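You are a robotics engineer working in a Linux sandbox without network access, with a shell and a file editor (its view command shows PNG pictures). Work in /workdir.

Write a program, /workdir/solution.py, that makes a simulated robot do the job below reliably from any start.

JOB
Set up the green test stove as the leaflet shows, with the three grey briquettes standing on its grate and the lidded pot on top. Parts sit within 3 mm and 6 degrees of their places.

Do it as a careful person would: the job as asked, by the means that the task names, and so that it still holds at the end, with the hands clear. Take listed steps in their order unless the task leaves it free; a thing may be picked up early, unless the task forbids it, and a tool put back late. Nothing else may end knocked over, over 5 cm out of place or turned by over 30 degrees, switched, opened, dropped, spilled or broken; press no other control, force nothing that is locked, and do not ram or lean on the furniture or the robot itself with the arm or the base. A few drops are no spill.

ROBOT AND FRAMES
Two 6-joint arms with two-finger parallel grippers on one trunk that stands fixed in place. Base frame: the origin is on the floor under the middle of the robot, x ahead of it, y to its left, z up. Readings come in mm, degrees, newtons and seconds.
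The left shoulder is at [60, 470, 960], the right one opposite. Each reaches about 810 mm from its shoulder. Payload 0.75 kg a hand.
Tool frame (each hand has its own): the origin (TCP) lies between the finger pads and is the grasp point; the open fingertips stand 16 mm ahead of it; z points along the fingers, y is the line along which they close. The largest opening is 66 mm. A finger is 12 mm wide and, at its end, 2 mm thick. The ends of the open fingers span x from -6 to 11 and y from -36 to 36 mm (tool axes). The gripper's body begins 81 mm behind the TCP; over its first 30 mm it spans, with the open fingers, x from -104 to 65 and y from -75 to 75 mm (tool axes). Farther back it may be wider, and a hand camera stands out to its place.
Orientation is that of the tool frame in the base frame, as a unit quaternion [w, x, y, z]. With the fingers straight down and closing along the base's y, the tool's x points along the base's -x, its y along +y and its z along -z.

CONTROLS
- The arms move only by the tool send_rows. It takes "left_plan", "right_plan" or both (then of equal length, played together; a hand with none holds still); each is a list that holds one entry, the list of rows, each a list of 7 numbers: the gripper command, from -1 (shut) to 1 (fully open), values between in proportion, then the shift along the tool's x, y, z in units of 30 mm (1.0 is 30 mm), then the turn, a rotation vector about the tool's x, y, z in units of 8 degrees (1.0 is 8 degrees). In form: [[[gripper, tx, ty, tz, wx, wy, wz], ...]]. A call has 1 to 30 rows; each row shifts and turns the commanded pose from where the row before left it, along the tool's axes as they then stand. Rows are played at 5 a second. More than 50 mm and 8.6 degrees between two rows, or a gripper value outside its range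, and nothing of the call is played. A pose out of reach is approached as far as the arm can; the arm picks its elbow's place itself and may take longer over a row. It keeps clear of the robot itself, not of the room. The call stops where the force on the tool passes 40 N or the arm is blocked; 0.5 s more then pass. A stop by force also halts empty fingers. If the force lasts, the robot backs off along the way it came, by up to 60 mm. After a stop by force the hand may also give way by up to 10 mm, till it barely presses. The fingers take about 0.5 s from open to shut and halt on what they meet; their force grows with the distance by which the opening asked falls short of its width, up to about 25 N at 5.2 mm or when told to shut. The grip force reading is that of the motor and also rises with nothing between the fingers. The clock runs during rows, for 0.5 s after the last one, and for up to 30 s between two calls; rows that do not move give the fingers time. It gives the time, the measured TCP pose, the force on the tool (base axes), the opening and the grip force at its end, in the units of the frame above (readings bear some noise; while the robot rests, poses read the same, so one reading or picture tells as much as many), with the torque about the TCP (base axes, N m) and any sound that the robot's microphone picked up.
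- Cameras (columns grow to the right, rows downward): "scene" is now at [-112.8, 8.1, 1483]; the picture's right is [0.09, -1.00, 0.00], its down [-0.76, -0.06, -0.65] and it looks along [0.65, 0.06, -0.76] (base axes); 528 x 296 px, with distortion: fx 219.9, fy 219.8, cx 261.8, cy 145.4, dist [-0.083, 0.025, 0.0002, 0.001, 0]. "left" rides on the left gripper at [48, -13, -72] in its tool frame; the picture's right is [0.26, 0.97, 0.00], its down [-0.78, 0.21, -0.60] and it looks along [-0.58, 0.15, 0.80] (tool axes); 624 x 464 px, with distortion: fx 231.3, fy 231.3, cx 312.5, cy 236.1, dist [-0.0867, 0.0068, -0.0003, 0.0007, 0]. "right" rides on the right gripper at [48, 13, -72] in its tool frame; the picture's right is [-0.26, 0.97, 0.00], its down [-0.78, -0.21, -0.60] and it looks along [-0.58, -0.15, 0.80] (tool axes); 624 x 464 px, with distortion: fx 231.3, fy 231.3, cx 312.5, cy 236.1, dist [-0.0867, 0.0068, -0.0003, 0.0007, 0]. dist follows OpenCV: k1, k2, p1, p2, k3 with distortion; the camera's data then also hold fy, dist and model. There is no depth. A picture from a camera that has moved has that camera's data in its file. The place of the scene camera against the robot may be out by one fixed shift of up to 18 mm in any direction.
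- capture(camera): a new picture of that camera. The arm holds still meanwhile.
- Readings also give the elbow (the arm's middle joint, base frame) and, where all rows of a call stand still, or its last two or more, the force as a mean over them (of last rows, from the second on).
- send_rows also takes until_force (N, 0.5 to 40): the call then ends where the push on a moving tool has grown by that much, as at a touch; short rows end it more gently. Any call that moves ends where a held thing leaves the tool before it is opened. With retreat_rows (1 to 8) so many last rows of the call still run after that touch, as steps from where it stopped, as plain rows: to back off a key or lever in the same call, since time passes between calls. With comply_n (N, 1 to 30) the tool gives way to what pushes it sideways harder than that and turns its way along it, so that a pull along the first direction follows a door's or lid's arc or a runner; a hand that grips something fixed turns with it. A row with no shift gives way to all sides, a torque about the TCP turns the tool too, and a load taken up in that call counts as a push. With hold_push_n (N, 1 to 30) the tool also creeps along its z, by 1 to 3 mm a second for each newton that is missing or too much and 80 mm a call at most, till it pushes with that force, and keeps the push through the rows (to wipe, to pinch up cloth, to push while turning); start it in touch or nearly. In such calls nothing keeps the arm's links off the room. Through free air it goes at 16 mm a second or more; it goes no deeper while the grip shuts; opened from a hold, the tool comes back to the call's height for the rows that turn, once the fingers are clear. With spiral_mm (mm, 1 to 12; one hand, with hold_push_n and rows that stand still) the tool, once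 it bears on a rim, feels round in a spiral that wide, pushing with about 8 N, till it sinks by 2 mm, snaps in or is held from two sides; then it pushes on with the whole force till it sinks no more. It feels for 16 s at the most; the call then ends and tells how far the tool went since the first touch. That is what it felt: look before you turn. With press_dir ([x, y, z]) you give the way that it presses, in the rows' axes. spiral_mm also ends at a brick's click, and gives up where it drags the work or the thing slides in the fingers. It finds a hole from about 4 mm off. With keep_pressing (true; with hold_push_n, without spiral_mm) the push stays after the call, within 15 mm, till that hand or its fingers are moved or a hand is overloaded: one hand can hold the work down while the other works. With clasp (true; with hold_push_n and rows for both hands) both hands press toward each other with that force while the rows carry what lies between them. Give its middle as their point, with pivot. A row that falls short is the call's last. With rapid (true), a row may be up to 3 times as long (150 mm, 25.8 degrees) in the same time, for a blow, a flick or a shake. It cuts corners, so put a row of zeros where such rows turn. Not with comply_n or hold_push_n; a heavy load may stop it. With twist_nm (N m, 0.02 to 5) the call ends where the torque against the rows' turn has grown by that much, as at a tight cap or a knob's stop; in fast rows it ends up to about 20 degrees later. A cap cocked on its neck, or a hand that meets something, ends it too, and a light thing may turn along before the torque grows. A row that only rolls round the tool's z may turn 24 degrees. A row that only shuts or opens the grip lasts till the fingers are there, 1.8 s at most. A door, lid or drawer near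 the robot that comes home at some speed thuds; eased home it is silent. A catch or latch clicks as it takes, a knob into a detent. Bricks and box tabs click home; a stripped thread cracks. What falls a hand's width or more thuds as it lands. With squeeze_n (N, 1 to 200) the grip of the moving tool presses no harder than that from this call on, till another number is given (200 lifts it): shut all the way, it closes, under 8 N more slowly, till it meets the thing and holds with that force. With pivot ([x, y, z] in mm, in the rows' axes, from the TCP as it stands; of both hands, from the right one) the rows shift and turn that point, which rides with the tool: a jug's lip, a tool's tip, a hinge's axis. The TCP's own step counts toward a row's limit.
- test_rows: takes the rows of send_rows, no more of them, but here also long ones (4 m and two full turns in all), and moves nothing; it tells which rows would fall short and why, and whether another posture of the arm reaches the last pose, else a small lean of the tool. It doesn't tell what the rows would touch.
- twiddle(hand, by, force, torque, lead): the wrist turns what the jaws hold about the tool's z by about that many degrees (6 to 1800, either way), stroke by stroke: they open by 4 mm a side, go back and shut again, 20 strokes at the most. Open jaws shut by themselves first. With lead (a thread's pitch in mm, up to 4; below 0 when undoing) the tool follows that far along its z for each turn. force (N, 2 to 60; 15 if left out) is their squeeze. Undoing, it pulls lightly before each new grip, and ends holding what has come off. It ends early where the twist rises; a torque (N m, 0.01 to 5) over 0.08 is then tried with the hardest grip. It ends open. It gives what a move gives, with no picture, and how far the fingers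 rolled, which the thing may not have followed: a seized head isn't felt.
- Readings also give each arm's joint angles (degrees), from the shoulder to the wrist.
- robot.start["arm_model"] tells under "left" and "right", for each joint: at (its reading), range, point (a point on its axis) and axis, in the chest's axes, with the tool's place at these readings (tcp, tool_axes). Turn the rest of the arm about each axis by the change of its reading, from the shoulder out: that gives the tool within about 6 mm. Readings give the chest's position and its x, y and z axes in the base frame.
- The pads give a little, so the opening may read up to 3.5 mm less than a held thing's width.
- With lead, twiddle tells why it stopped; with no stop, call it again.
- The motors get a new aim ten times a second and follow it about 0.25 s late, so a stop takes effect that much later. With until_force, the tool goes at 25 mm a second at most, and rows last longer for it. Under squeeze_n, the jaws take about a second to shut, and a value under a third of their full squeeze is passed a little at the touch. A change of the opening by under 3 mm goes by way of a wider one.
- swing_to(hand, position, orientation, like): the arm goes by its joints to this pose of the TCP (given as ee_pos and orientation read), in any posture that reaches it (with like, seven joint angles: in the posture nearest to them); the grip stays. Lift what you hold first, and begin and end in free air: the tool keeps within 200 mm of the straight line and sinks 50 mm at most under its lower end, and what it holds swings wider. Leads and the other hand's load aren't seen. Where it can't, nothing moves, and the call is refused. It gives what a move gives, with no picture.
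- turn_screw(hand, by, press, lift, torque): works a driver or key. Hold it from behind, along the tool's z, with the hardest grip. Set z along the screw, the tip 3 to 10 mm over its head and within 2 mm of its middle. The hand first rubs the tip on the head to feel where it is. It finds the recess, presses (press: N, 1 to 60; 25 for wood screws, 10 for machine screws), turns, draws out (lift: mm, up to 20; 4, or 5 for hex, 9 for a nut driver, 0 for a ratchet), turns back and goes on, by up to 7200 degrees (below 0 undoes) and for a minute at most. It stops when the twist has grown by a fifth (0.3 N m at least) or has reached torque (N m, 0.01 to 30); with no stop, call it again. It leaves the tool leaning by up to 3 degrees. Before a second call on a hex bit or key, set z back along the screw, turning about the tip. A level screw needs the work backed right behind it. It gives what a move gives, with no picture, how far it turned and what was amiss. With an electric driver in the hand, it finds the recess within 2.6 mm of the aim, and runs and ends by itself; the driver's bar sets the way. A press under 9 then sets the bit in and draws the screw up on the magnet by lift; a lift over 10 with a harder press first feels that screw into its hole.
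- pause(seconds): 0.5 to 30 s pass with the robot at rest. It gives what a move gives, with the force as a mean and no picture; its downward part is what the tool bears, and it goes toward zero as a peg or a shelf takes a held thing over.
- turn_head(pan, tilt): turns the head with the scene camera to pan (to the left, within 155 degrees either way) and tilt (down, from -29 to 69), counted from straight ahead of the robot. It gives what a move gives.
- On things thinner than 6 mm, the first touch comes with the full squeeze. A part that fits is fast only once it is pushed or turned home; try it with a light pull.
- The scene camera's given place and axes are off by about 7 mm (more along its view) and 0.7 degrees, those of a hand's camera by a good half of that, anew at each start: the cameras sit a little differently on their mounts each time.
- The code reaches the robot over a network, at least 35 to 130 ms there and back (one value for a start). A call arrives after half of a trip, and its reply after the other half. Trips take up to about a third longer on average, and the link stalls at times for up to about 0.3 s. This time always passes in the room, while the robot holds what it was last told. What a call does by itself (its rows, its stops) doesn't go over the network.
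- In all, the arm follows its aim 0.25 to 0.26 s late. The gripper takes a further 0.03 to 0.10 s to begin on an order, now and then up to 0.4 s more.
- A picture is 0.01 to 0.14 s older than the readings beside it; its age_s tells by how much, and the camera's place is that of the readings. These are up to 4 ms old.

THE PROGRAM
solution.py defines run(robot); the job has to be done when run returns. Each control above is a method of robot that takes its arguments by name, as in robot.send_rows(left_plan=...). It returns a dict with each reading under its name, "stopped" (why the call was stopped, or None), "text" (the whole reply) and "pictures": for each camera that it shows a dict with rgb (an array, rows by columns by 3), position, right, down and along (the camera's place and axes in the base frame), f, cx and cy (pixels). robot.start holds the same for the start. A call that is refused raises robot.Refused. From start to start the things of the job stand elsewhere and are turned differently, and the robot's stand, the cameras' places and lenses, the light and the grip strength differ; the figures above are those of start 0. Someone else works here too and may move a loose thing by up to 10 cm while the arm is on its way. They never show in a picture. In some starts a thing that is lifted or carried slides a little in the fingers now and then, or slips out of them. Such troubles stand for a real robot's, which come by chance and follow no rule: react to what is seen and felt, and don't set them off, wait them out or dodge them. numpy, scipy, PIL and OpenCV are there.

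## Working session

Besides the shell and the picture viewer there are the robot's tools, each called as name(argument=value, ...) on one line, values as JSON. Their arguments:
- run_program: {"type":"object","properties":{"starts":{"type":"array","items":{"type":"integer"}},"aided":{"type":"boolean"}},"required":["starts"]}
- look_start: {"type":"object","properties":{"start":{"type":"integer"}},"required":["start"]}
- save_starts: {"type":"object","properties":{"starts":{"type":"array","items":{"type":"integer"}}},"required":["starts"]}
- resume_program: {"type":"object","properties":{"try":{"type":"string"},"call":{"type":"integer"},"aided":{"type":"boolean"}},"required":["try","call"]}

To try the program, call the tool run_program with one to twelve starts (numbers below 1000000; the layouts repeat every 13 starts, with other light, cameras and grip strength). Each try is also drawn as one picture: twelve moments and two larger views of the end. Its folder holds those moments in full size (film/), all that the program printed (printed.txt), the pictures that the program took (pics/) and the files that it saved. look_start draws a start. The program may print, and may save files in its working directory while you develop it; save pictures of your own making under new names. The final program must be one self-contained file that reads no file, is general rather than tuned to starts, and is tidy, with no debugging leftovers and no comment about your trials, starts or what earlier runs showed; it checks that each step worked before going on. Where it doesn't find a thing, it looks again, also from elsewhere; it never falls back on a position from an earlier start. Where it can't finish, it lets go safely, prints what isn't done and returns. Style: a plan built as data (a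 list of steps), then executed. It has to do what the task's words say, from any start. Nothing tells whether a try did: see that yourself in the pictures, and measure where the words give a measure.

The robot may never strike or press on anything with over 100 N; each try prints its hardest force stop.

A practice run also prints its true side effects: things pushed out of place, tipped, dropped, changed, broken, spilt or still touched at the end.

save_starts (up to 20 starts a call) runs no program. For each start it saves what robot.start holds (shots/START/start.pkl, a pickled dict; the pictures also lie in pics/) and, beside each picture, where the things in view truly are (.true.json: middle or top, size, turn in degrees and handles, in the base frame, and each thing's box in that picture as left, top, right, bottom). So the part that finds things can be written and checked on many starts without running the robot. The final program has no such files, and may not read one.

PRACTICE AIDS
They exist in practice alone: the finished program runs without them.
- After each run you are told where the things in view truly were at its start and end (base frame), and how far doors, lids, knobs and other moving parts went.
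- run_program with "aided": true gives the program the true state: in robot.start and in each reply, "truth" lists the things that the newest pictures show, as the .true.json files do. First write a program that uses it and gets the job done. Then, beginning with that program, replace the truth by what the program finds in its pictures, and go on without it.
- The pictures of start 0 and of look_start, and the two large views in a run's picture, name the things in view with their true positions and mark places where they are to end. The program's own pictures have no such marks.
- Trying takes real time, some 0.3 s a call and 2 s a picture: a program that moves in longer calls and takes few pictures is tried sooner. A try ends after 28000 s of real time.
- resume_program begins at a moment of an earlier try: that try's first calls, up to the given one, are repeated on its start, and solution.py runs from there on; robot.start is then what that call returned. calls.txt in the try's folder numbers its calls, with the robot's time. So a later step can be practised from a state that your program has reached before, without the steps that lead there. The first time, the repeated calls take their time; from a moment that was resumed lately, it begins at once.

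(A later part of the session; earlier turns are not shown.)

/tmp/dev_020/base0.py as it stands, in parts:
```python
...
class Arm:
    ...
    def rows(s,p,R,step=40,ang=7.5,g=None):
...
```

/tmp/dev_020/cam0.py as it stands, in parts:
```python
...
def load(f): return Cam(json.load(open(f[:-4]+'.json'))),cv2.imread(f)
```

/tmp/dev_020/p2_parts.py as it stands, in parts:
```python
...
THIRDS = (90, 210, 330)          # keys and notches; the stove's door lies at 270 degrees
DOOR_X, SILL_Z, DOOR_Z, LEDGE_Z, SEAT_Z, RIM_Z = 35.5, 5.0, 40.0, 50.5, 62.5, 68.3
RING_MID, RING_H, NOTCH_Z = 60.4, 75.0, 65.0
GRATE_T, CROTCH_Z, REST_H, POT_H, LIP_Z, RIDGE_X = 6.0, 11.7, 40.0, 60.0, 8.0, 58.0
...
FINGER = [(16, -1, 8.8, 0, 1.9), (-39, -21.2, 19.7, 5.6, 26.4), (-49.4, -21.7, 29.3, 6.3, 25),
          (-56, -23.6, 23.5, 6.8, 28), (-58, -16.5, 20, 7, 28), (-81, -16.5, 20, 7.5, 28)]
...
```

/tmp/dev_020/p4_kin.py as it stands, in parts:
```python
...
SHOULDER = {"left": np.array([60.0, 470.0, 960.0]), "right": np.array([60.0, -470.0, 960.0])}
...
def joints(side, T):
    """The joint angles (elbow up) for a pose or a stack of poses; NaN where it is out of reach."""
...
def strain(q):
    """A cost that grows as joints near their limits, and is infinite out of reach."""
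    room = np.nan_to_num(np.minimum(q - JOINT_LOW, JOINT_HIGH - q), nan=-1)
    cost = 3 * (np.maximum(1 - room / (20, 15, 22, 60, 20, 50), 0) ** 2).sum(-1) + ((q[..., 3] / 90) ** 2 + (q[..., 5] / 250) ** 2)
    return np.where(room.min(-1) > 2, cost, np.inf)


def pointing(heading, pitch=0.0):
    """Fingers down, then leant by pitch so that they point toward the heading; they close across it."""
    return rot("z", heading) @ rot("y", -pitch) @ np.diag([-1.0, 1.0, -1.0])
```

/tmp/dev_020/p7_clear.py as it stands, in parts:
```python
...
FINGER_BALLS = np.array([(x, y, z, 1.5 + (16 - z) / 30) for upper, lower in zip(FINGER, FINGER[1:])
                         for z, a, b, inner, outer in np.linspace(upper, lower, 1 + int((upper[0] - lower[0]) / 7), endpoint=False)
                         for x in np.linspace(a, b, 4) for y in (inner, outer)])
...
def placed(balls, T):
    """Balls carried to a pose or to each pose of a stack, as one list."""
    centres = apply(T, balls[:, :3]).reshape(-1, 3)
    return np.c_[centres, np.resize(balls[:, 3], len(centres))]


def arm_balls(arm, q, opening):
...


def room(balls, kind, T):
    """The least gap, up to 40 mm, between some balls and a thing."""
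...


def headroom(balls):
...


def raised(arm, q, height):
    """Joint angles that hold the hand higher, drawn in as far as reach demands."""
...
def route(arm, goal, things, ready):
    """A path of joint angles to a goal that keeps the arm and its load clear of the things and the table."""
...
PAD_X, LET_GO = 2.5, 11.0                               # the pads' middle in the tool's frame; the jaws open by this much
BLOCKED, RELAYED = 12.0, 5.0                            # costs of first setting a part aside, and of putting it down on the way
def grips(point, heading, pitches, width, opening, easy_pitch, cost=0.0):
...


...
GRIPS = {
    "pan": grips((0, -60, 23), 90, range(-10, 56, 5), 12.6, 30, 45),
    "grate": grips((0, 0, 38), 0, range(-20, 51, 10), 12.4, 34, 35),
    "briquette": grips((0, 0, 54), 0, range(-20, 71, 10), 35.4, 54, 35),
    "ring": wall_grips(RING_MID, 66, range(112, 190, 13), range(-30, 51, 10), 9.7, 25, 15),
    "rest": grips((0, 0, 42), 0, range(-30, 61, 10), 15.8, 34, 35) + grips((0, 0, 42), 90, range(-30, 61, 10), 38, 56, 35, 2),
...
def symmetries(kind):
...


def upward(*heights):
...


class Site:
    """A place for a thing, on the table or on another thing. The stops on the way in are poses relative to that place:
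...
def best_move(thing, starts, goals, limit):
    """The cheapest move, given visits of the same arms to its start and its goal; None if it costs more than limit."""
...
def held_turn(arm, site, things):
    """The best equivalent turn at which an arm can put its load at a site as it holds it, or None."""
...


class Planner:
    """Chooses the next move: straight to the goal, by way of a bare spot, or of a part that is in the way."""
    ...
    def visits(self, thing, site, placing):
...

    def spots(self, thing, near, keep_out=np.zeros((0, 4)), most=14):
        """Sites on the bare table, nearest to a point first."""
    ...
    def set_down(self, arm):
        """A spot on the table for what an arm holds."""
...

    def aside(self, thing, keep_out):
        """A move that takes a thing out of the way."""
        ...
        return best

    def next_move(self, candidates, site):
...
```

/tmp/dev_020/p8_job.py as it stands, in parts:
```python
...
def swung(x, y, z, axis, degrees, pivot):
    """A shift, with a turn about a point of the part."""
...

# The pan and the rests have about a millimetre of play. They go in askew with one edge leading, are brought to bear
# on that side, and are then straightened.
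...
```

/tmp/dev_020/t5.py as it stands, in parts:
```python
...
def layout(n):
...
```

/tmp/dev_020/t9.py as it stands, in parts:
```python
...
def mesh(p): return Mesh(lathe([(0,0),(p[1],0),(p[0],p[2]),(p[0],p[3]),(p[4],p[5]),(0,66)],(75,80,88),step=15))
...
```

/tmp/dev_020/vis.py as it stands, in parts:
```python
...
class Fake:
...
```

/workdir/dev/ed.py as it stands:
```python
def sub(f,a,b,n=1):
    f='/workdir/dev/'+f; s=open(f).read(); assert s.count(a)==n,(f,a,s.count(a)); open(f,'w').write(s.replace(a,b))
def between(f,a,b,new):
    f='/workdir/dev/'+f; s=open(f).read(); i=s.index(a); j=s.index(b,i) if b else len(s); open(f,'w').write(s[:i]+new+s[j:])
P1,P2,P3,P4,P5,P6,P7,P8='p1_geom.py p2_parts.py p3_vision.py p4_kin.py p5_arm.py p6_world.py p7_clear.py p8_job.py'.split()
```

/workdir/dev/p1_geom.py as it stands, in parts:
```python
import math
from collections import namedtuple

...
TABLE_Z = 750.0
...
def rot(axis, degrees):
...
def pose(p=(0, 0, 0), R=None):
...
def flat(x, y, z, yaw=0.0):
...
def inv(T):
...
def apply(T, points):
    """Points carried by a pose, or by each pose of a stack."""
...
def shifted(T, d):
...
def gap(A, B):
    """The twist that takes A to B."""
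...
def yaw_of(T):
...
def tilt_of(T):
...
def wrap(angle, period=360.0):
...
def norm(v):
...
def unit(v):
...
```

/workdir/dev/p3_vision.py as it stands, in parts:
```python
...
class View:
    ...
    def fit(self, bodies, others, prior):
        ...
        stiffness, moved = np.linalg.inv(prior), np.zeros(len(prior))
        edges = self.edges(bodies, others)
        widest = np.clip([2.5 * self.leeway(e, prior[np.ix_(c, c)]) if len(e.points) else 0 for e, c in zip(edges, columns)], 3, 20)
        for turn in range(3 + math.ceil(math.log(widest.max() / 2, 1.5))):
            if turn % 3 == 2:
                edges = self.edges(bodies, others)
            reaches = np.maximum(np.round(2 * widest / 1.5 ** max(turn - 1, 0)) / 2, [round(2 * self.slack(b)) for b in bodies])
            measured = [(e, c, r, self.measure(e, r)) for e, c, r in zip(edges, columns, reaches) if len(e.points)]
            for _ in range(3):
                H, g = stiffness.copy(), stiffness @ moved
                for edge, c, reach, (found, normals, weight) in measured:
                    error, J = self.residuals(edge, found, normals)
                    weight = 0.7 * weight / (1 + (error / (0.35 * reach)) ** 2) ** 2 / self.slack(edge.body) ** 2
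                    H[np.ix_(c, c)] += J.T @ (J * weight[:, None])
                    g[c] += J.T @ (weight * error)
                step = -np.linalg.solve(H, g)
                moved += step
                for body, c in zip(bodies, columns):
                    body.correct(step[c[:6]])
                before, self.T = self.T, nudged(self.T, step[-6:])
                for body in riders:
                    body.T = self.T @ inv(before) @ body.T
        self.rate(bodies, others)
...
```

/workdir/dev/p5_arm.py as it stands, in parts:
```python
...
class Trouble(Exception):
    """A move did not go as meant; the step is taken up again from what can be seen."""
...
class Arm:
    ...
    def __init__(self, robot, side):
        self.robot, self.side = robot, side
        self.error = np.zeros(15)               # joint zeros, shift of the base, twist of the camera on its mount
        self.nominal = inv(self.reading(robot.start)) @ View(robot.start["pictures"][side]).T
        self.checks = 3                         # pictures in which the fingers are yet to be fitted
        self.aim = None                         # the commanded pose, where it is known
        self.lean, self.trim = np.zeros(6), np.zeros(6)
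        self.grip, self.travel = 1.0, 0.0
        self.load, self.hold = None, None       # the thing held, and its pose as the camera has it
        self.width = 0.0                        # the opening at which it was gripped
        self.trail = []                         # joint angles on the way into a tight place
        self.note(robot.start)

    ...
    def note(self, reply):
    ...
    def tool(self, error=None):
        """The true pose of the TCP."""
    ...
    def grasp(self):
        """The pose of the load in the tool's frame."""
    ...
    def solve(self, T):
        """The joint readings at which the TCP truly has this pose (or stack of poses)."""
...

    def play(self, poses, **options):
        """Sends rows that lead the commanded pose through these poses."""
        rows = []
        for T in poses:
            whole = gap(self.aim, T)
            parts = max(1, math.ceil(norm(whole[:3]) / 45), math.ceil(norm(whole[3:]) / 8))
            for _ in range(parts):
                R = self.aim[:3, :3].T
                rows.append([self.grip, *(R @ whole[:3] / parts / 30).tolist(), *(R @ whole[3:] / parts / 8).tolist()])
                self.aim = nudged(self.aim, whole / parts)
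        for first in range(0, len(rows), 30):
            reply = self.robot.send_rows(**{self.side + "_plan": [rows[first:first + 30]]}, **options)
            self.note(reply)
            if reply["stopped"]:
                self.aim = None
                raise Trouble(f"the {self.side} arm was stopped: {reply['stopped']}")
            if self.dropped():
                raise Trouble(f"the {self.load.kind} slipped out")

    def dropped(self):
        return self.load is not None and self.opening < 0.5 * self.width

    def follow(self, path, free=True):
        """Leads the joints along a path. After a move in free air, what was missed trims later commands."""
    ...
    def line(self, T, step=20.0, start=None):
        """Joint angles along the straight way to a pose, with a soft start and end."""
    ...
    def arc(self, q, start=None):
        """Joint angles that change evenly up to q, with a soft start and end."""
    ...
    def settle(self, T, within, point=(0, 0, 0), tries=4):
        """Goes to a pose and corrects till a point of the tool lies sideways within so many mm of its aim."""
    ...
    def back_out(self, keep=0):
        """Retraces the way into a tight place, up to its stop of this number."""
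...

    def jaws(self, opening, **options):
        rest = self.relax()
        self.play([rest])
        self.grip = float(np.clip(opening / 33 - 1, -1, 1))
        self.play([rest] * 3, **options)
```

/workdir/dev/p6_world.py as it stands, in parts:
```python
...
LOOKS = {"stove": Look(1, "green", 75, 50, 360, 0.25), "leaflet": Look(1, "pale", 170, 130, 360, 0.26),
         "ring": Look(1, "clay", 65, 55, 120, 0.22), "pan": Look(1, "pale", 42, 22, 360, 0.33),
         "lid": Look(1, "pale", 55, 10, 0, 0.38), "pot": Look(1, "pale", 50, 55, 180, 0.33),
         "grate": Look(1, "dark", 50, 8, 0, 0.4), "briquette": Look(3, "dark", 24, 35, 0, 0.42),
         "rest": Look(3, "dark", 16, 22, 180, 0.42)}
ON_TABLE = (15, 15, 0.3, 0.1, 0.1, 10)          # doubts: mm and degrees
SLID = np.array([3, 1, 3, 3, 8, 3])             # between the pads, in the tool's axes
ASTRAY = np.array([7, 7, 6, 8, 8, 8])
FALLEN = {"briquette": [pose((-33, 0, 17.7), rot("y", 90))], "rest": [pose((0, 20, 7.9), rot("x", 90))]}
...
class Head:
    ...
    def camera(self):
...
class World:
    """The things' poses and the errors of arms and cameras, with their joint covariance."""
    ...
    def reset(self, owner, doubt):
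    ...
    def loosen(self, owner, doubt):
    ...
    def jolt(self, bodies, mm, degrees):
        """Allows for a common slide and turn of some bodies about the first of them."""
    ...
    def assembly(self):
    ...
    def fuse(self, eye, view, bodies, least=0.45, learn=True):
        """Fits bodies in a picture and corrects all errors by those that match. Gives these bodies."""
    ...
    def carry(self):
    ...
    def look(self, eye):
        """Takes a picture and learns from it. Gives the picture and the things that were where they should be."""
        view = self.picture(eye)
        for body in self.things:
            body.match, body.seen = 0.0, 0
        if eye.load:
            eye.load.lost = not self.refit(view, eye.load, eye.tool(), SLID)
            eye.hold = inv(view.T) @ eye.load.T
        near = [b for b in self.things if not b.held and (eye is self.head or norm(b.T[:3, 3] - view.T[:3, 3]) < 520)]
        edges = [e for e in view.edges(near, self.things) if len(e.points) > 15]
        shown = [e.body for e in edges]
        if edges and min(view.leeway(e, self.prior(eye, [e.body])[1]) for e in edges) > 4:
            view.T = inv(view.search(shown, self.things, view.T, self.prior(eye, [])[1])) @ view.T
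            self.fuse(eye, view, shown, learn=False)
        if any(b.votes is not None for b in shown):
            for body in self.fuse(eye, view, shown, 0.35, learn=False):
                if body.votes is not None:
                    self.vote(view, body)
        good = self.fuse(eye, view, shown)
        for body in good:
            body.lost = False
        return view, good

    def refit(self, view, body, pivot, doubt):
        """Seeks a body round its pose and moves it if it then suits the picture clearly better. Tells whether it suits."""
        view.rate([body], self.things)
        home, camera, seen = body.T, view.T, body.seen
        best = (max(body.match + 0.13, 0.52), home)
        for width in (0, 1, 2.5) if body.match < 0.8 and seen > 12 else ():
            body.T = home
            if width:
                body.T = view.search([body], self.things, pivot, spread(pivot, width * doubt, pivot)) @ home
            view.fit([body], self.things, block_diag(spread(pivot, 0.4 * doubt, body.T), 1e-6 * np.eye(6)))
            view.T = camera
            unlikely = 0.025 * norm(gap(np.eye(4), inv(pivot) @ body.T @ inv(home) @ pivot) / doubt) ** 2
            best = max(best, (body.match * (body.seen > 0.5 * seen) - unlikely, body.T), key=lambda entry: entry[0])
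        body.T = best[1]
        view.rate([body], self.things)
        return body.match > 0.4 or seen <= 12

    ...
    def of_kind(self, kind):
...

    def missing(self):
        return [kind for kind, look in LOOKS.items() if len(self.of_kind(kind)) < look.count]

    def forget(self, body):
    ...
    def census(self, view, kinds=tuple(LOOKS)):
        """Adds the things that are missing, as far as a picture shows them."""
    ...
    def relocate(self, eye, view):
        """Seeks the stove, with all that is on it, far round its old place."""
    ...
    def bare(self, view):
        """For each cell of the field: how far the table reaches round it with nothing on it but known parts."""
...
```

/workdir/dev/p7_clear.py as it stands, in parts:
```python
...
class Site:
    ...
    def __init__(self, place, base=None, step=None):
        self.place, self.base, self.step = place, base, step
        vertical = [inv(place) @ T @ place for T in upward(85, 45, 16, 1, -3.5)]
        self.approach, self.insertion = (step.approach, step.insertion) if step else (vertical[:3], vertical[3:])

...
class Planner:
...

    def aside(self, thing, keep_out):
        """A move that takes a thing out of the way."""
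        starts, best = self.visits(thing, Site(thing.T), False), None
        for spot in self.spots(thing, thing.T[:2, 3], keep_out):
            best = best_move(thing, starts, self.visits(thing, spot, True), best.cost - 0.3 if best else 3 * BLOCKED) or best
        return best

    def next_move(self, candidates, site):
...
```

```bash
cd /workdir && python3 - <<'E'
exec(open('/workdir/dev/ed.py').read())
sub(P6,"best = (max(body.match + 0.13, 0.52), home)","best = (max(body.match + 0.25 * body.mesh.rough, 0.52), home)")
sub(P6,"""        good = self.fuse(eye, view, shown)
        for body in good:
            body.lost = False
        return view, good
""","""        return view, self.fuse(eye, view, shown)
""")
sub(P6,"ON_TABLE = (15, 15, 0.3, 0.1, 0.1, 10)          # doubts: mm and degrees\n","ON_TABLE = (15, 15, 0.3, 0.1, 0.1, 10)          # doubts: mm and degrees\nPUT_DOWN = (1.5, 1.5, 0.5, 0.3, 0.3, 2)\n")
sub(P5,"""            reply = self.robot.send_rows(**{self.side + "_plan": [rows[first:first + 30]]}, **options)
            self.note(reply)
            if reply["stopped"]:
                self.aim = None
                raise Trouble(f"the {self.side} arm was stopped: {reply['stopped']}")
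            if self.dropped():
                raise Trouble(f"the {self.load.kind} slipped out")

    def dropped(self):
        return self.load is not None and self.opening < 0.5 * self.width
""","""            try:
                reply = self.robot.send_rows(**{self.side + "_plan": [rows[first:first + 30]]})
                self.note(reply)
            except self.robot.Refused as refusal:
                reply = {"stopped": str(refusal)}
            self.dropped = bool(self.load) and (self.opening < 0.5 * self.width or "left the tool" in str(reply["stopped"]))
            if reply["stopped"] or self.dropped:
                self.aim = None
                raise Trouble(f"the {self.load.kind} slipped out" if self.dropped else f"the {self.side} arm {reply['stopped']}")
""")
sub(P5,"def play(self, poses, **options):","def play(self, poses):")
sub(P5,"def jaws(self, opening, **options):","def jaws(self, opening):")
sub(P5,"self.play([rest] * 3, **options)","self.play([rest] * 3)")
sub(P5,"""        self.width = 0.0                        # the opening at which it was gripped
""","""        self.width, self.dropped = 0.0, False   # the opening at which it was gripped, and whether it has slipped out
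""")
between(P8,"# The pan and the rests have",None,'''# The pan, the grate and the rests have about a millimetre of play. They go in askew with one edge leading, are brought
# to bear on that side, and are then straightened.
PAN_WAY = [swung(x, y, z, "z", yaw, (0, 69.5, 0)) for x, y, z, yaw in (
    (-3.5, -132, 80, 8), (-3.5, -132, 35, 8), (-3.5, -129, 3.3, 8), (-3.5, -118, 3.3, 8), (-3.5, -111.5, 3.3, 8), (3.5, -111, 3.3, 8),
    (3, -104, 3.3, 7), (1.5, -97, 3, 4.5), (0, -80, 2.5, 1), (0, -45, 2, 0), (0, -4, 1, 0), (0, 4.5, -1, 0))]
GRATE_WAY = [swung(0, y, z, "x", -roll, (0, 0, 0)) for y, z, roll in (
    (0, 70, 0), (-2, 35, 9), (-2, 22, 9), (-1.5, 16, 9), (4, 14, 9), (3.5, 8, 4), (2, 2, 0), (0.5, -3, 0))]
REST_WAY = [swung(0, y, z, "x", -roll, (0, 0, CROTCH_Z)) for y, z, roll in (
    (0, 60, 0), (-2.5, 28, 10), (-2.5, 15, 10), (-2.5, 8.5, 10), (4, 7, 10), (1.5, 1.5, 3), (0, -3.5, 0))]

# place is the part's pose on its base. It is let go only when within so many mm of it.
Step = namedtuple("Step", "words kind base place approach insertion within")
PLAN = [
    Step("slide the ash pan into the door", "pan", "stove", flat(0, -24, SILL_Z), PAN_WAY[:3], PAN_WAY[3:], 2.0),
    Step("lay the grate in its recess", "grate", "stove", flat(0, 0, LEDGE_Z), GRATE_WAY[:2], GRATE_WAY[2:], 3.0),
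    *[Step(f"stand the {which} briquette on the grate", "briquette", "stove",
           flat(0, 0, 0, angle) @ flat(28, 0, LEDGE_Z + GRATE_T), upward(85, 50, 14), upward(2, -1.5), 1.0)
      for which, angle in (("first", 30), ("second", 270), ("third", 150))],
    Step("set the fire ring on the keys", "ring", "stove", flat(0, 0, SEAT_Z), upward(80, 45, 15), upward(7, 1, -3.5), 3.0),
    *[Step(f"set the {which} pot rest in its notch", "rest", "ring",
           flat(0, 0, 0, angle) @ flat(RING_MID, 0, NOTCH_Z - CROTCH_Z), REST_WAY[:2], REST_WAY[2:], 3.0)
      for which, angle in zip(("first", "second", "third"), THIRDS)],
    Step("set the pot on the rests", "pot", "stove", flat(0, 0, SEAT_Z + NOTCH_Z - CROTCH_Z + REST_H), upward(45, 12), upward(2, -2), 1.0),
    Step("put the lid on the pot", "lid", "pot", flat(0, 0, POT_H - LIP_Z), upward(45, 16), upward(8, 1, -2), 3.0),
]
STACK = ["grate", "briquette", "ring", "rest", "pot", "lid"]        # each of these covers those before it


# ---------------------------------------------------------------- carrying it out

PARK = {"left": pose((300, 560, 1130), pointing(20, 10)), "right": pose((300, -560, 1130), pointing(-20, 10))}
READY = {"left": pose((350, 250, 1110), pointing(-35, 15)), "right": pose((350, -250, 1110), pointing(35, 15))}
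HEAD_AIMS = [(0, 50), (18, 42), (-18, 42), (0, 62)]
TABLE_AIMS = [(x, y, TABLE_Z) for x in (350, 550) for y in (-250, 220, 0)]
FAR_MM, FAR_DEGREES = 2.2, 4.0                  # a part farther than this from its place is set anew
SHORT_MM = 3.5                                  # a part that stays this far behind its aim has met something
ATTEMPTS = 12


def misfit(body, T):
    """How far a thing is from a pose, its symmetry aside: mm sideways, mm up, degrees."""
    local, period = inv(T) @ body.T, LOOKS[body.kind].period
    return norm(local[:2, 3]), local[2, 3], max(tilt_of(local), abs(wrap(yaw_of(local), period)) if period else 0)


def seated(body, T):
    """A thing's pose, level and at the height of a place, and with the equivalent yaw that is nearest to that place's."""
    local, period = inv(T) @ body.T, LOOKS[body.kind].period
    return T @ flat(*local[:2, 3], 0, wrap(yaw_of(local), period) if period else 0)


def on_table(body):
    return body.T[2, 3] < TABLE_Z + 25 and not body.step


class Job:
    def __init__(self, robot):
        self.robot, self.world = robot, World(robot)
        self.bare = 0.0                         # the map of the table's top

    # Getting about

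    def travel(self, arm, T):
        for other in self.world.arms:
            if other is not arm:
                self.park(other)
        goal = arm.solve(T)
        if not np.isfinite(goal).all():
            raise Trouble(f"a pose is out of the {arm.side} arm's reach")
        arm.follow(route(arm, goal, self.world.things, arm.solve(READY[arm.side])))
        arm.trail = [arm.q]

    def park(self, arm):
        goal = joints(arm.side, PARK[arm.side])
        if np.abs(goal - arm.q).max() > 5:
            arm.follow(route(arm, goal, self.world.things, arm.solve(READY[arm.side])))
            arm.trail = []

    def clear_view(self):
        """From the start pose, with nothing known yet: up, then out to the sides."""
        for arm in self.world.arms:
            high = raised(arm, arm.q, max(1.0, 1130 - arm.tool()[2, 3]))
            arm.follow(np.r_[arm.arc(high), arm.arc(joints(arm.side, PARK[arm.side]), high)])

    # Looking

    def overview(self, pan, tilt):
        for arm in self.world.arms:
            self.park(arm)
        self.robot.turn_head(pan=pan, tilt=tilt)
        view = self.world.look(self.world.head)[0]
        self.world.census(view)
        self.bare = np.maximum(self.bare, self.world.bare(view))
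        return view

    def glance(self, arm):
        """Looks with a hand's camera. Loose parts that are plainly gone are forgotten, and missing ones are sought."""
        view, good = self.world.look(arm)
        gone = [b for b in self.world.things if b.kind in GRIPS and on_table(b) and not b.held and b.seen > 40 and b.match < 0.3]
        for body in gone:
            self.world.forget(body)
        self.world.census(view, ("stove", *GRIPS))
        return view, good, gone

    def inspect(self, target, distance, pitches=(0, 15, 30), headings=range(-180, 180, 15), arms=None):
        """Looks at a point with an empty hand's camera, from the easiest of some directions. Gives the picture, if any."""
        aim = pose((0.31 * distance - 48, 0, 72 - 0.95 * distance))
        options = [(arm, pose(target, pointing(h, p)) @ aim)
                   for arm in arms or self.world.arms if not arm.load for h in headings for p in pitches]
        for cost, i in sorted((strain(arm.solve(T)), i) for i, (arm, T) in enumerate(options)):
            arm, T = options[i]
            if np.isfinite(cost) and all(room(arm_balls(arm, arm.solve(T), 66), b.kind, b.T) > 25 for b in self.world.things):
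                self.travel(arm, T)
                if arm.opening < 60:
                    arm.jaws(66)
                return self.glance(arm)[0]
        return None

    def seek(self):
        """Looks with the head, then with the hands, from one place after another till nothing is missing."""
        for aim in HEAD_AIMS:
            if self.world.missing():
                self.overview(*aim)
        for aim in TABLE_AIMS:
            if set(self.world.missing()) - {"leaflet"}:
                self.inspect(aim, 380)

    def survey(self):
        """Finds the stove and the leaflet, and ties each hand's camera to the things."""
        self.clear_view()
        for aim in HEAD_AIMS:
            if {"stove", "leaflet"} & set(self.world.missing()):
                self.overview(*aim)
        for stove in self.world.of_kind("stove"):
            for arm in self.world.arms:
                self.inspect(stove.T[:3, 3] + (-40, math.copysign(130, SHOULDER[arm.side][1]), 0), 400, (15, 30), arms=[arm])

    def orient(self, body):
        """Looks at a nearly round thing from near by, from one side after another, till its yaw is sure."""
        for side in (None, 0, -45, 45, -90, 90):
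            if body.votes is not None:
                self.inspect(apply(body.T, (0, 0, 50)), 210, (20, 35), range(-60, 61, 15) if side is None else [side])

    def confirm(self, arm, *bodies):
        """Looks with an arm's camera, and gives up the move unless these things are about where they should be."""
        view, good, gone = self.glance(arm)
        for body in bodies:
            if not body.held and body not in gone:
                body.lost = body.seen > 40 and (body not in good or on_table(body) and body.kind in GRIPS and body.match < 0.55)
        for body in gone + [b for b in bodies if b.lost]:
            raise Trouble(f"the {body.kind} is not where it was")

    def regain(self, body):
        """Looks again, from near by, for a thing that was not seen where it should be."""
        world = self.world
        if body.kind == "stove":
            world.relocate(world.head, self.overview(*HEAD_AIMS[0]))
            self.inspect(apply(body.T, (0, 0, 50)), 260)
            return
        body.lost = False
        if on_table(body):
            world.forget(body)
            self.inspect(np.r_[body.T[:2, 3], TABLE_Z], 280)
            return
        best = 0.0
        for pitches in ((10, 20), (35, 45), (0,)):
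            world.reset(body, PUT_DOWN)
            view = self.inspect(apply(body.T, (0, 0, 30)), 190, pitches)
            if view:
                world.refit(view, body, body.T, ASTRAY)
                best = max(best, body.match)
            if best > 0.55:
                break
        if best < 0.33:
            world.forget(body)
        elif body.step and not self.sits(body):
            body.step = None

    # Handling

    def pick(self, move):
        arm, thing, grip, site = move.arm, move.thing, move.grip, move.site
        planned = thing.T @ move.turn @ grip.T

        def aim(height):
            T = thing.T @ move.turn @ grip.T
            if norm(gap(planned, T)[:3]) > 12 or norm(gap(planned, T)[3:]) > 10:
                raise Trouble(f"the {thing.kind} lies otherwise than planned for")
            return shifted(T, (0, 0, height))

        if site.step and thing.kind == "pan":       # in hand, the pan hides the door
            self.inspect(apply(site.base.T, (0, -75, 20)), 190, (20, 30), [yaw_of(site.base.T) + 90], [arm])
        self.travel(arm, aim(85))
        arm.jaws(grip.opening)
        self.confirm(arm, thing)
        arm.follow(arm.line(aim(38)))
        self.confirm(arm, thing)
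        arm.settle(aim(38), 2.0)
        arm.trail.append(arm.q)
        arm.follow(arm.line(aim(0), 10), False)
        if arm.tool()[2, 3] > aim(0)[2, 3] + 5:
            thing.lost = True
            raise Trouble(f"the fingers met something on their way round the {thing.kind}")
        arm.settle(aim(0), 0.9, tries=3)
        arm.jaws(0)
        if not max(grip.width - 4.5, 0.25) < arm.opening < grip.width + 3:
            thing.lost = True
            raise Trouble(f"the jaws shut to {arm.opening:.1f} mm on the {thing.kind}")
        across = arm.tool()[:3, 1]
        thing.T = shifted(thing.T, across * (across @ gap(aim(0), arm.tool())[:3]))
        self.world.loosen(thing, (0.7, 0.7, 0.2, 0.2, 0.2, 1.5))
        self.world.look(arm)
        arm.load, arm.hold, arm.width, thing.held = thing, inv(arm.camera()) @ thing.T, arm.opening, True
        self.lift(arm)

    def lift(self, arm):
        """Takes the load up; a pan that is in the door comes out the way it goes in."""
        stoves, arm.trail = self.world.of_kind("stove"), []
        if arm.load.kind == "pan" and stoves and norm(gap(stoves[0].T, arm.load.T)[:3]) < 100:
            arm.trail = list(arm.solve(self.site(PLAN[0]).at(np.array(PAN_WAY[:-2])) @ inv(arm.grasp())))
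            arm.back_out()
        else:
            top = shifted(arm.tool(), (0, 0, 85))
            low = shifted(top, (0, 0, -60))
            arm.follow(np.r_[arm.line(low, 8), arm.line(top, start=low)])
        self.glance(arm)

    def put(self, arm, site):
        thing, turn = arm.load, held_turn(arm, site, self.world.things)
        if turn is None:
            raise Trouble(f"the {thing.kind} cannot be put there as it is held")
        watched = [thing, site.base] if site.step else []

        def aim(stop):
            return site.at(stop) @ turn @ inv(arm.grasp())

        self.travel(arm, aim(site.approach[0]))
        self.confirm(arm, *watched)
        for stop in site.approach[1:-1]:
            arm.follow(arm.line(aim(stop), 14))
            self.confirm(arm, *watched)
            arm.trail.append(arm.q)
        entry = len(arm.trail)
        for lenience in (1, 1, 1.3, 1.8):
            arm.settle(aim(site.approach[-1]), 2.0)
            self.confirm(arm, *watched)
            arm.settle(aim(site.approach[-1]), 0.7, arm.grasp()[:3, 3])
            home = self.insert(arm, site, [aim(stop) for stop in site.insertion])
            if not site.step or home and misfit(thing, site.at())[0] < lenience * site.step.within:
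                break
            arm.back_out(entry)
        else:
            raise Trouble(f"the {thing.kind} does not go in")
        self.release(arm, site)
        arm.follow(arm.line(shifted(arm.tool(), (0, 0, 60))))
        self.review(arm, thing, site)

    def insert(self, arm, site, poses):
        """Leads the load through some poses of the tool, stopping where it lags. Tells whether it got home."""
        way = unit(site.at()[:3, 3] - site.at(site.approach[-1])[:3, 3])
        if site.step:
            self.world.jolt(self.world.assembly(), 0.3, 0.3)
        for T in poses:
            arm.trail.append(arm.q)
            arm.follow(arm.line(T, 6), False)
            at = (arm.tool() @ arm.grasp())[:3, 3]
            if min(((T @ arm.grasp())[:3, 3] - at) @ way, (site.at()[:3, 3] - at) @ way) > SHORT_MM:
                self.world.jolt(self.world.assembly(), 1.5, 1.5)
                return False
        self.world.look(arm)
        return (site.at()[:3, 3] - arm.load.T[:3, 3]) @ way < SHORT_MM

    def release(self, arm, site):
        self.world.carry()
        thing, arm.load, arm.trail = arm.load, None, []
        thing.T, thing.held, thing.lost, thing.step = seated(thing, site.at()), False, False, site.step
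        self.world.reset(thing, PUT_DOWN)
        arm.jaws(arm.opening + LET_GO)

    def review(self, arm, thing, site):
        """Looks at what was put down, and at the parts that it may have shifted. What seems amiss is to be looked at again."""
        parts = [b for b in self.world.things if b is thing or b.step and site.step and b.kind in (thing.kind, site.step.base)]
        for body in parts:
            self.world.loosen(body, (0.5, 0.5, 0, 0, 0, 0.5))
        view = self.glance(arm)[0]
        for body in parts:
            if body.step and (body is thing or body.seen > 40):
                home = body.T
                body.lost = not (self.world.refit(view, body, home, ASTRAY) and self.sits(body))
                body.T = home

    # Working through the plan

    def site(self, step):
        return Site(step.place, self.world.of_kind(step.base)[0], step)

    def sits(self, body):
        if not self.world.of_kind(body.step.base):
            return False
        sideways, up, degrees = misfit(body, self.site(body.step).at())
        return sideways < FAR_MM and abs(up) < SHORT_MM and degrees < FAR_DEGREES

    def undone(self, plan):
        return [step for step in plan if not any(b.step is step and not b.lost for b in self.world.things)]

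    def recover(self, step):
        """After trouble: notes what was dropped, opens empty jaws, backs the hands out and looks for what is lost."""
        world = self.world
        for arm in world.arms:
            if arm.dropped:
                world.carry()
                thing, arm.load, arm.dropped = arm.load, None, False
                landing = self.site(step).at() if thing.kind == step.kind and world.of_kind(step.base) else np.eye(4)
                thing.T = seated(thing, landing if misfit(thing, landing)[0] < 30 else flat(0, 0, TABLE_Z))
                thing.held, thing.lost = False, True
            if not arm.load and arm.grip == -1:
                arm.jaws(arm.opening + 2 * LET_GO)
            arm.back_out()
        for body in sorted(world.things, key=lambda b: b.kind != "stove"):
            if body.lost and not body.held and body in world.things:
                self.regain(body)

    def advance(self, step):
        """One move toward getting a step done."""
        world = self.world
        if world.missing():
            self.seek()
        candidates = [b for b in world.of_kind(step.kind) if not b.step]
        if not candidates or not world.of_kind(step.base):
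            raise Trouble("not found: " + ", ".join(world.missing()))
        planner = Planner(world.arms, world.things, self.bare)
        for arm in world.arms:
            if arm.load:
                fit = arm.load in candidates and not arm.load.lost and held_turn(arm, self.site(step), world.things) is not None
                return self.put(arm, self.site(step) if fit else planner.set_down(arm))
        above = STACK[STACK.index(step.kind) + 1:] if step.kind in STACK else []
        covers = [b for kind in above for b in world.of_kind(kind) if not on_table(b)]
        if covers:
            covers[-1].step = None
            move = planner.aside(covers[-1])
        else:
            for body in candidates + world.of_kind(step.base):
                self.orient(body)
            move = planner.next_move(candidates, self.site(step))
        self.pick(move)
        self.put(move.arm, move.site)

    def execute(self, plan):
        """Takes the first step that is not done, again and again."""
        attempts = Counter()
        while self.undone(plan):
            step = self.undone(plan)[0]
            attempts[step.words] += 1
            if attempts[step.words] > ATTEMPTS:
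                raise Trouble("could not " + step.words)
            try:
                self.recover(step)
                if self.undone(plan)[:1] == [step]:
                    self.advance(step)
            except Trouble as trouble:
                print(f"{step.words}: {trouble}")

    def withdraw(self, arm):
        """Puts down what an arm still holds, and takes the hand away."""
        arm.back_out()
        if arm.load and not arm.dropped:
            self.put(arm, Planner(self.world.arms, self.world.things, self.bare).set_down(arm))
        arm.load = None
        self.park(arm)


def run(robot):
    job = Job(robot)
    for stage in (job.survey, lambda: job.execute(PLAN), *[lambda arm=arm: job.withdraw(arm) for arm in job.world.arms]):
        try:
            stage()
        except Trouble as trouble:
            print(trouble)
    for step in job.undone(PLAN):
        print("not done:", step.words)
''')
sub(P8,"if self.undone(plan)[:1] == [step]:","if next(iter(self.undone(plan)), None) is step:")
sub(P1,"from collections import namedtuple","from collections import Counter, namedtuple")
sub(P7,'''    def aside(self, thing, keep_out):
        """A move that takes a thing out of the way."""
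        starts, best = self.visits(thing, Site(thing.T), False), None
        for spot in self.spots(thing, thing.T[:2, 3], keep_out):
            best = best_move(thing, starts, self.visits(thing, spot, True), best.cost - 0.3 if best else 3 * BLOCKED) or best
        return best
''','''    def aside(self, thing, keep_out=np.zeros((0, 4)), depth=3):
        """A move that takes a thing out of the way, or first what is in its own way."""
        starts, best = self.visits(thing, Site(thing.T), False), None
        for spot in self.spots(thing, thing.T[:2, 3], keep_out):
            best = best_move(thing, starts, self.visits(thing, spot, True), best.cost - 0.3 if best else 3 * BLOCKED) or best
        return self.unblocked(best, thing, depth - 1)

    def unblocked(self, move, thing, depth):
        if not move or move.blockers and not depth:
            raise Trouble(f"no way was found to move the {thing.kind}")
        return self.aside(move.blockers[0], move.sweep, depth) if move.blockers else move
''')
sub(P7,'''        for _ in range(3):
            if best and best.blockers:
                best = self.aside(best.blockers[0], best.sweep)
        if not best or best.blockers:
            raise Trouble(f"no way was found to move the {candidates[0].kind}")
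        return best
''','''        return self.unblocked(best, candidates[0], 3)
''')
sub(P7,"upward(85, 45, 16, 1, -3.5)]","upward(85, 45, 16, 2, -2.5)]")
E
cat dev/t5.py
```

```text
exec(open('dev/vis.py').read())
L=pickle.load(open('dev/layouts.pkl','rb')); st=pickle.load(open(glob.glob('runs/013_start13/log.pkl')[0],'rb'))[1]
def layout(n):
    B=true_bodies(L[n]); S=[b for b in B if b.kind=='stove'][0]
    return S,[b for b in B if b.kind!='leaflet']+[Body('leaflet',flat(S.T[0,3]-26,S.T[1,3]+465,750))]
def bare_of(S,B):
    x,y=S.T[:2,3]; m=(FIELD[...,0]>x-200)&(FIELD[...,1]>y-450)&(FIELD[...,0]<x+330)&(np.linalg.norm(FIELD-(x+197,y-63),axis=2)>90)
    return CELL*cv2.distanceTransform(m.astype(np.uint8),cv2.DIST_L2,5)
if __name__=='__main__':
  for n in (map(int,sys.argv[1:]) if sys.argv[1:] else sorted(L)):
    W=World(Fake(st)); S,B=layout(n); o=''; t=time.time()
    for step in PLAN:
      for att in range(5):
        if any(b.step is step for b in B): break
        site=Site(step.place,[b for b in B if b.kind==step.base][0],step); C=[b for b in B if b.kind==step.kind and not b.step]
        try: m=Planner(W.arms,B,bare_of(S,B)).next_move(C,site)
        except Trouble: o+=' %s:NONE'%step.kind[:2]; C[0].T=site.at(); C[0].step=step; break
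        o+=' %s:%s%.0f/%.0f%s'%(m.thing.kind[:2],m.arm.side[0].upper(),tilt_of(m.grip.T@np.diag([1,1,-1,1])),m.cost,'e' if m.thing.kind in('rest','pot') and m.grip.width>25 else '')+('' if m.site.step else '>(%.0f,%.0f)'%tuple(m.site.at()[:2,3]))
        m.thing.T=m.site.at(); m.thing.step=m.site.step
    print(n,o,'%.0fs'%(time.time()-t))
```

```bash
cd /workdir && python3 - <<'E'
exec(open('/workdir/dev/ed.py').read())
sub(P8,'''def on_table(body):
    return body.T[2, 3] < TABLE_Z + 25 and not body.step


''','')
sub(P6,'''    def missing(self):''','''    def lies_about(self, body):
        """Whether a body is a part that is on the table, and not in or on the stove."""
        return (body.kind not in ("stove", "leaflet") and not body.held and body.T[2, 3] < TABLE_Z + 25
                and all(norm(body.T[:3, 3] - stove.T[:3, 3]) > 85 for stove in self.of_kind("stove")))

    def missing(self):''')
sub(P8,"if b.kind in GRIPS and on_table(b) and not b.held and b.seen","if self.world.lies_about(b) and b.seen")
sub(P8,"on_table(body) and body.kind in GRIPS and body.match","self.world.lies_about(body) and body.match")
sub(P8,"        if on_table(body):","        if world.lies_about(body):")
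sub(P8,"if not on_table(b)]","if not world.lies_about(b)]")
sub(P8,'''            self.inspect(apply(body.T, (0, 0, 50)), 260)
            return
''','''            self.inspect(apply(body.T, (0, 0, 50)), 260)
            body.lost = body.match < 0.45
            if body.lost:
                raise Trouble("the stove was not found again")
            return
''')
E
cat > /tmp/a.py <<'E'
__name__='x'; exec(open('dev/t5.py').read())
for n in (4,12,8):
    W=World(Fake(st)); S,B=layout(n); pot=[b for b in B if b.kind=='pot'][0]; B=[b for b in B if b.kind in('stove','leaflet','pot','lid')]
    arm=W.arms[0]; print(n,[(b.kind,b.T[:2,3]) for b in B])
    rows=[]
    for g in GRIPS['pot']:
        for k,sy in enumerate(symmetries('pot')):
            Ts=np.array([shifted(pot.T@sy@g.T,(0,0,z)) for z in (0,20,45,85)]); q=arm.solve(Ts)
            if np.isfinite(q[:2]).all():
                hand=arm_balls(arm,q[:2],g.opening)
                rows.append((max(q[0,1]-68,24-q[0,2],10-q[0,4]),'w%.0f a%.0f p%.0f'%(g.width,np.degrees(np.arctan2(*(Ts[0,:2,3]-pot.T[:2,3])[::-1])),tilt_of(g.T@np.diag([1,1,-1,1]))),q[0].round(0),np.isfinite(strain(q))*1,'room',[round(room(hand,b.kind,b.T)) for b in B],round(headroom(hand))))
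    for r in sorted(rows,key=lambda r:r[0])[:12]: print('  ',*r[1:])
E
OMP_NUM_THREADS=1 python3 /tmp/a.py
```

```text
4 [('pot', array([741., 145.])), ('lid', array([ 688., -268.])), ('stove', array([500.,  50.])), ('leaflet', array([474., 515.]))]
   w30 a141 p65 [ -19.   56.   73. -125.   22.  135.] [1 1 1 1] room [2, 40, 40, -61] 14
   w30 a141 p45 [-20.  56.  60. -34.  24.  45.] [1 1 1 1] room [4, 40, 40, -59] 34
   w30 a141 p35 [-21.  61.  46. -16.  40.  27.] [1 1 1 1] room [5, 40, 40, -47] 33
   w30 a141 p55 [-20.  55.  68. -79.  16.  90.] [1 1 1 1] room [2, 40, 40, -57] 30
   w2 a80 p60 [-25.  67.  47.  62.  16. -70.] [0 1 1 1] room [-2, 40, 40, -28] 23
   w2 a-128 p60 [-27.  67.  46. -56.  13.  61.] [0 1 1 1] room [-2, 40, 16, -15] 23
   w2 a-138 p60 [-24.  67.  46. -68.  23.  79.] [0 1 1 1] room [-2, 40, 29, -37] 23
   w2 a80 p70 [ -25.   67.   53.  120.   18. -127.] [0 1 1 1] room [-6, 40, 40, -30] 7
   w2 a-128 p70 [ -27.   67.   53. -128.   15.  134.] [0 1 1 0] room [-2, 40, 10, -22] 7
   w2 a90 p60 [-28.  67.  45.  68.  27. -81.] [0 1 1 1] room [-2, 40, 40, -6] 23
   w2 a-138 p70 [ -23.   68.   52. -106.   25.  117.] [0 1 1 1] room [-6, 40, 28, -45] 7
   w2 a90 p70 [ -29.   68.   51.  101.   29. -114.] [0 1 1 1] room [-6, 40, 40, -6] 7
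12 [('pot', array([690., 201.])), ('lid', array([ 665., -182.])), ('stove', array([500., 100.])), ('leaflet', array([474., 565.]))]
   w2 a-145 p50 [-19.  53.  69. -65.  31.  88.] [1 1 1 1] room [-1, 40, 23, -27] 35
   w2 a-146 p60 [-18.  54.  74. -92.  33. 115.] [1 1 1 1] room [-2, 40, 19, -42] 23
   w2 a-135 p40 [-23.  54.  62. -31.  30.  46.] [1 1 1 1] room [3, 40, 24, 10] 34
   w2 a-145 p40 [-21.  54.  61. -39.  37.  62.] [1 1 1 1] room [3, 40, 29, -10] 34
   w2 a-125 p40 [-26.  54.  61. -17.  26.  24.] [1 1 1 1] room [3, 40, 22, 30] 34
   w2 a-126 p70 [ -24.   55.   81. -153.   27.  160.] [0 0 0 1] room [-2, 40, -21, 3] 7
   w2 a-136 p60 [ -21.   53.   77. -106.   23.  121.] [1 1 1 1] room [-2, 40, 0, -16] 23
   w2 a-136 p70 [ -20.   55.   80. -130.   33.  144.] [1 1 1 1] room [-2, 40, -4, -27] 7
   w2 a-155 p50 [-16.  55.  64. -62.  42.  92.] [1 1 1 1] room [-1, 40, 40, -47] 35
   w2 a-155 p40 [-18.  56.  58. -42.  46.  74.] [1 1 1 1] room [3, 40, 40, -28] 34
   w2 a-146 p70 [ -17.   56.   77. -111.   41.  133.] [1 1 1 1] room [-2, 40, 18, -52] 7
   w2 a-156 p60 [-15.  56.  69. -81.  44. 111.] [1 1 1 1] room [-2, 40, 40, -62] 23
8 [('pot', array([738., 248.])), ('lid', array([660., -93.])), ('stove', array([500., 150.])), ('leaflet', array([474., 615.]))]
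   w30 a173 p35 [-22.  50.  67.  18.  29. -28.] [1 1 1 1] room [5, 40, 28, 40] 33
   w30 a173 p65 [ -24.   50.   88.  143.   26. -153.] [1 1 1 1] room [2, 40, -6, 40] 14
   w30 a173 p25 [-21.  55.  54.   8.  47. -18.] [1 1 1 1] room [7, 40, 35, 40] 32
   w2 a91 p50 [-18.  58.  60.  49.  22. -61.] [1 1 1 1] room [-1, 40, 40, 17] 35
   w2 a-136 p60 [-15.  58.  65. -88.  28. 105.] [1 1 1 1] room [-2, 40, 25, -16] 23
   w2 a-125 p50 [-19.  58.  60. -46.  20.  56.] [1 1 1 1] room [-1, 40, 24, 18] 35
   w2 a-135 p50 [-16.  58.  58. -55.  29.  73.] [1 1 1 1] room [-1, 40, 30, -4] 35
   w2 a102 p60 [ -22.   58.   64.   86.   30. -104.] [1 1 1 1] room [-2, 40, 40, 40] 23
   w2 a101 p50 [-21.  59.  58.  56.  31. -75.] [1 1 1 1] room [-1, 40, 40, 39] 35
   w2 a92 p60 [ -19.   57.   67.   96.   19. -108.] [1 1 1 1] room [-2, 40, 40, 19] 23
   w2 a-126 p70 [ -17.   59.   71. -134.   26.  144.] [1 1 1 1] room [-6, 40, 7, 2] 7
   w2 a92 p70 [ -20.   59.   71.  128.   28. -140.] [1 1 1 1] room [-6, 40, 39, 20] 7
```

```bash
cd /workdir && cat > /tmp/a.py <<'E'
__name__='x'; exec(open('dev/t5.py').read())
n=4
W=World(Fake(st)); S,B=layout(n); pot=[b for b in B if b.kind=='pot'][0]; leaf=B[-1]; arm=W.arms[0]
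for sgn,As in ((-1,range(60,111,10)),(1,range(-135,-94,8))):
  for a in As:
    o=''
    for p in (40,45,50,55,60,65):
        T=pose(pot.T[:3,3])@grips(rot('z',a)@(56,0,60),a+90*sgn,[p],2,22,22)[0].T
        q=arm.solve(np.array([shifted(T,(0,0,z)) for z in (0,20,45)]))
        if not np.isfinite(q[0]).all(): o+=' | %-24s'%'-'; continue
        ok=np.isfinite(q).all(1)
        hand=arm_balls(arm,q[ok],14); shut=arm_balls(arm,q[0],2); shut[:,3]=0
        o+=' | %2.0f %2.0f %2.0f L%3.0f s%3.0f p%4.1f%s'%(*q[0,[1,2,4]],room(hand,'leaflet',leaf.T),room(hand,'stove',S.T),room(shut,'pot',pot.T),' ' if ok.all() else '*')
    print('%4d'%a,o)
E
OMP_NUM_THREADS=1 python3 /tmp/a.py; python3 - <<'E'
import pickle,glob
st=pickle.load(open(glob.glob('/workdir/runs/013_start13/log.pkl')[0],'rb'))[1]
print([(j['range']) for j in st['arm_model']['left']['joints']] if isinstance(st['arm_model']['left'],dict) and 'joints' in st['arm_model']['left'] else st['arm_model']['left'])
E
```

```text
  60  | -                        | -                        | -                        | 76 24 27 L-60 s 40 p-0.8  | 72 34 17 L-64 s 40 p-1.0  | 71 40 11 L-64 s 40 p-0.9 
  70  | -                        | -                        | 73 27 30 L-55 s 40 p-1.0  | 69 37 19 L-50 s 40 p-0.8  | 67 44  9 L-52 s 40 p-1.0  | 67 48  2 L-54 s 40 p-0.9 
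  80  | -                        | 78 15 44 L-37 s 40 p-0.8* | 70 34 30 L-32 s 40 p-1.0  | 67 42 21 L-29 s 40 p-0.8  | 66 47 15 L-30 s 40 p-1.0  | 65 51 14 L-30 s 40 p-0.9 
  90  | -                        | 76 18 47 L-17 s 40 p-0.8* | 70 34 36 L-12 s 40 p-1.0  | 67 41 29 L -8 s 40 p-0.8  | 66 46 26 L -6 s 40 p-1.0  | 66 50 25 L -5 s 40 p-0.9 
 100  | -                        | -                        | 73 26 47 L  7 s 40 p-1.0  | 70 35 41 L 12 s 40 p-0.8  | 69 40 38 L 15 s 40 p-1.0  | 69 43 38 L 16 s 40 p-0.9 
 110  | -                        | -                        | -                        | -                        | 77 24 53 L 30 s 40 p-1.0  | 76 29 51 L 33 s 27 p-0.9 
-135  | -                        | 76 19 44 L-19 s 39 p-0.8  | 69 34 31 L-21 s 33 p-1.0  | 67 42 24 L-23 s 29 p-0.8  | 66 47 19 L-27 s 25 p-1.0  | 66 51 18 L-31 s 23 p-0.9 
-127  | -                        | -                        | 70 32 29 L -5 s 30 p-1.0  | 67 41 19 L -6 s 24 p-0.8  | 66 46 11 L -8 s 19 p-1.0  | 66 50  9 L-11 s 13 p-0.9 
-119  | -                        | -                        | 74 24 32 L 10 s 32 p-1.0  | 70 36 19 L 10 s 26 p-0.8  | 68 42 10 L  9 s 17 p-1.0  | 67 47  1 L  7 s  9 p-0.9 
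-111  | -                        | -                        | -                        | 76 24 27 L 23 s 29 p-0.8  | 72 34 17 L 25 s 20 p-1.0  | 71 40 11 L 24 s 11 p-0.9 
-103  | -                        | -                        | -                        | -                        | -                        | 78 25 24 L 35 s 20 p-0.9 
 -95  | -                        | -                        | -                        | -                        | -                        | -                       
{'at': [51.03, 12.37, 0.0, 78.34, 0.08, 89.96, 51.0], 'range': [[-175.0, 175.0], [-104.0, 70.0], [0.0, 0.0], [2.0, 178.0], [-175.0, 175.0], [-105.0, 126.0], [-175.0, 175.0]], 'point': [[60.0, 470.0, -48.0], [60.0, 470.0, 0.0], [60.0, 470.0, 0.0], [137.0, 374.8, 280.3], [262.8, 219.3, 277.8], [325.7, 141.6, 276.5], [324.8, 142.4, 171.8]], 'axis': [[0.0, 0.0, -1.0], [0.7775, 0.6289, 0.0], [0.0, 0.0, 0.0], [0.7775, 0.6289, 0.0], [-0.6288, 0.7774, 0.0124], [0.7775, 0.6289, -0.0013], [0.0083, -0.0082, 0.9999]], 'slides': [False, False, False, False, False, False, False], 'tcp': [324.1, 143.2, 76.8], 'tool_axes': [[-1.0, -0.0003, 0.0075], [-0.0002, 1.0, 0.0082], [-0.0075, 0.0082, -0.9999]]}
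```

```bash
cd /workdir && cat > /tmp/a.py <<'E'
__name__='x'; exec(open('dev/t5.py').read())
fine=np.array([(x, y, z, 0) for upper, lower in zip(FINGER, FINGER[1:]) for z, a, b, inner, outer in np.linspace(upper, lower, 40, endpoint=False) for x in np.linspace(a, b, 12) for y in (inner, outer)])
for p in (-30,0,20,30,40,50,55,60,65):
    o=''
    for z in (48,50,52,54,56,58,60):
        T=grips((0,56,z),0,[p],2,22,22)[0].T
        f=fine+(0,1,0,0); P=apply(T,np.r_[f,f*(1,-1,1,1)][:,:3]); P=P[P[:,2]<60]
        inner=P[:len(P)]; r=np.hypot(P[:,0],P[:,1]); y=apply(inv(T),P)[:,1]; ins=r[np.sign(y)==np.sign(apply(inv(T),(0,0,z))[1])]
        b=FINGER_BALLS+(0,11,0,0); 
        o+=' | z%d pen %.1f open %.1f'%(z,ins.max()-55,room(placed(np.r_[b,b*(1,-1,1,1)],T),'pot',np.eye(4)))
    print(p,o)
E
OMP_NUM_THREADS=1 python3 /tmp/a.py
```

```text
-30  | z48 pen 3.0 open 2.2 | z50 pen 2.2 open 2.8 | z52 pen 1.6 open 3.9 | z54 pen 1.6 open 5.1 | z56 pen 1.6 open 5.8 | z58 pen 1.6 open 6.5 | z60 pen 1.6 open 6.5
0  | z48 pen 0.4 open 8.1 | z50 pen 0.4 open 8.1 | z52 pen 0.4 open 8.1 | z54 pen 0.4 open 8.1 | z56 pen 0.4 open 8.1 | z58 pen 0.4 open 8.1 | z60 pen 0.4 open 8.1
20  | z48 pen 0.7 open 6.9 | z50 pen 0.7 open 7.3 | z52 pen 0.7 open 7.7 | z54 pen 0.7 open 7.7 | z56 pen 0.7 open 7.7 | z58 pen 0.7 open 7.7 | z60 pen 0.7 open 7.7
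30  | z48 pen 1.1 open 4.7 | z50 pen 1.1 open 5.6 | z52 pen 1.1 open 6.2 | z54 pen 1.1 open 6.7 | z56 pen 1.1 open 7.2 | z58 pen 1.1 open 7.2 | z60 pen 1.1 open 7.2
40  | z48 pen 3.5 open 0.9 | z50 pen 2.3 open 2.4 | z52 pen 1.6 open 3.4 | z54 pen 1.5 open 4.3 | z56 pen 1.5 open 5.6 | z58 pen 1.5 open 6.2 | z60 pen 1.5 open 6.7
50  | z48 pen 18.6 open -3.4 | z50 pen 7.2 open -1.7 | z52 pen 5.4 open -1.1 | z54 pen 3.8 open 0.1 | z56 pen 2.4 open 1.8 | z58 pen 1.9 open 3.2 | z60 pen 1.9 open 4.4
55  | z48 pen 19.9 open -2.9 | z50 pen 19.6 open -2.9 | z52 pen 19.3 open -2.8 | z54 pen 6.3 open -1.6 | z56 pen 4.6 open -1.0 | z58 pen 2.5 open 0.7 | z60 pen 2.0 open 2.6
60  | z48 pen 21.2 open -2.5 | z50 pen 21.2 open -2.5 | z52 pen 20.8 open -2.5 | z54 pen 20.3 open -2.5 | z56 pen 19.9 open -2.3 | z58 pen 19.4 open -1.8 | z60 pen 3.0 open -0.7
65  | z48 pen 27.1 open -2.3 | z50 pen 23.8 open -2.3 | z52 pen 21.8 open -2.3 | z54 pen 21.7 open -2.3 | z56 pen 21.4 open -2.3 | z58 pen 20.8 open -2.3 | z60 pen 20.2 open -2.0
```

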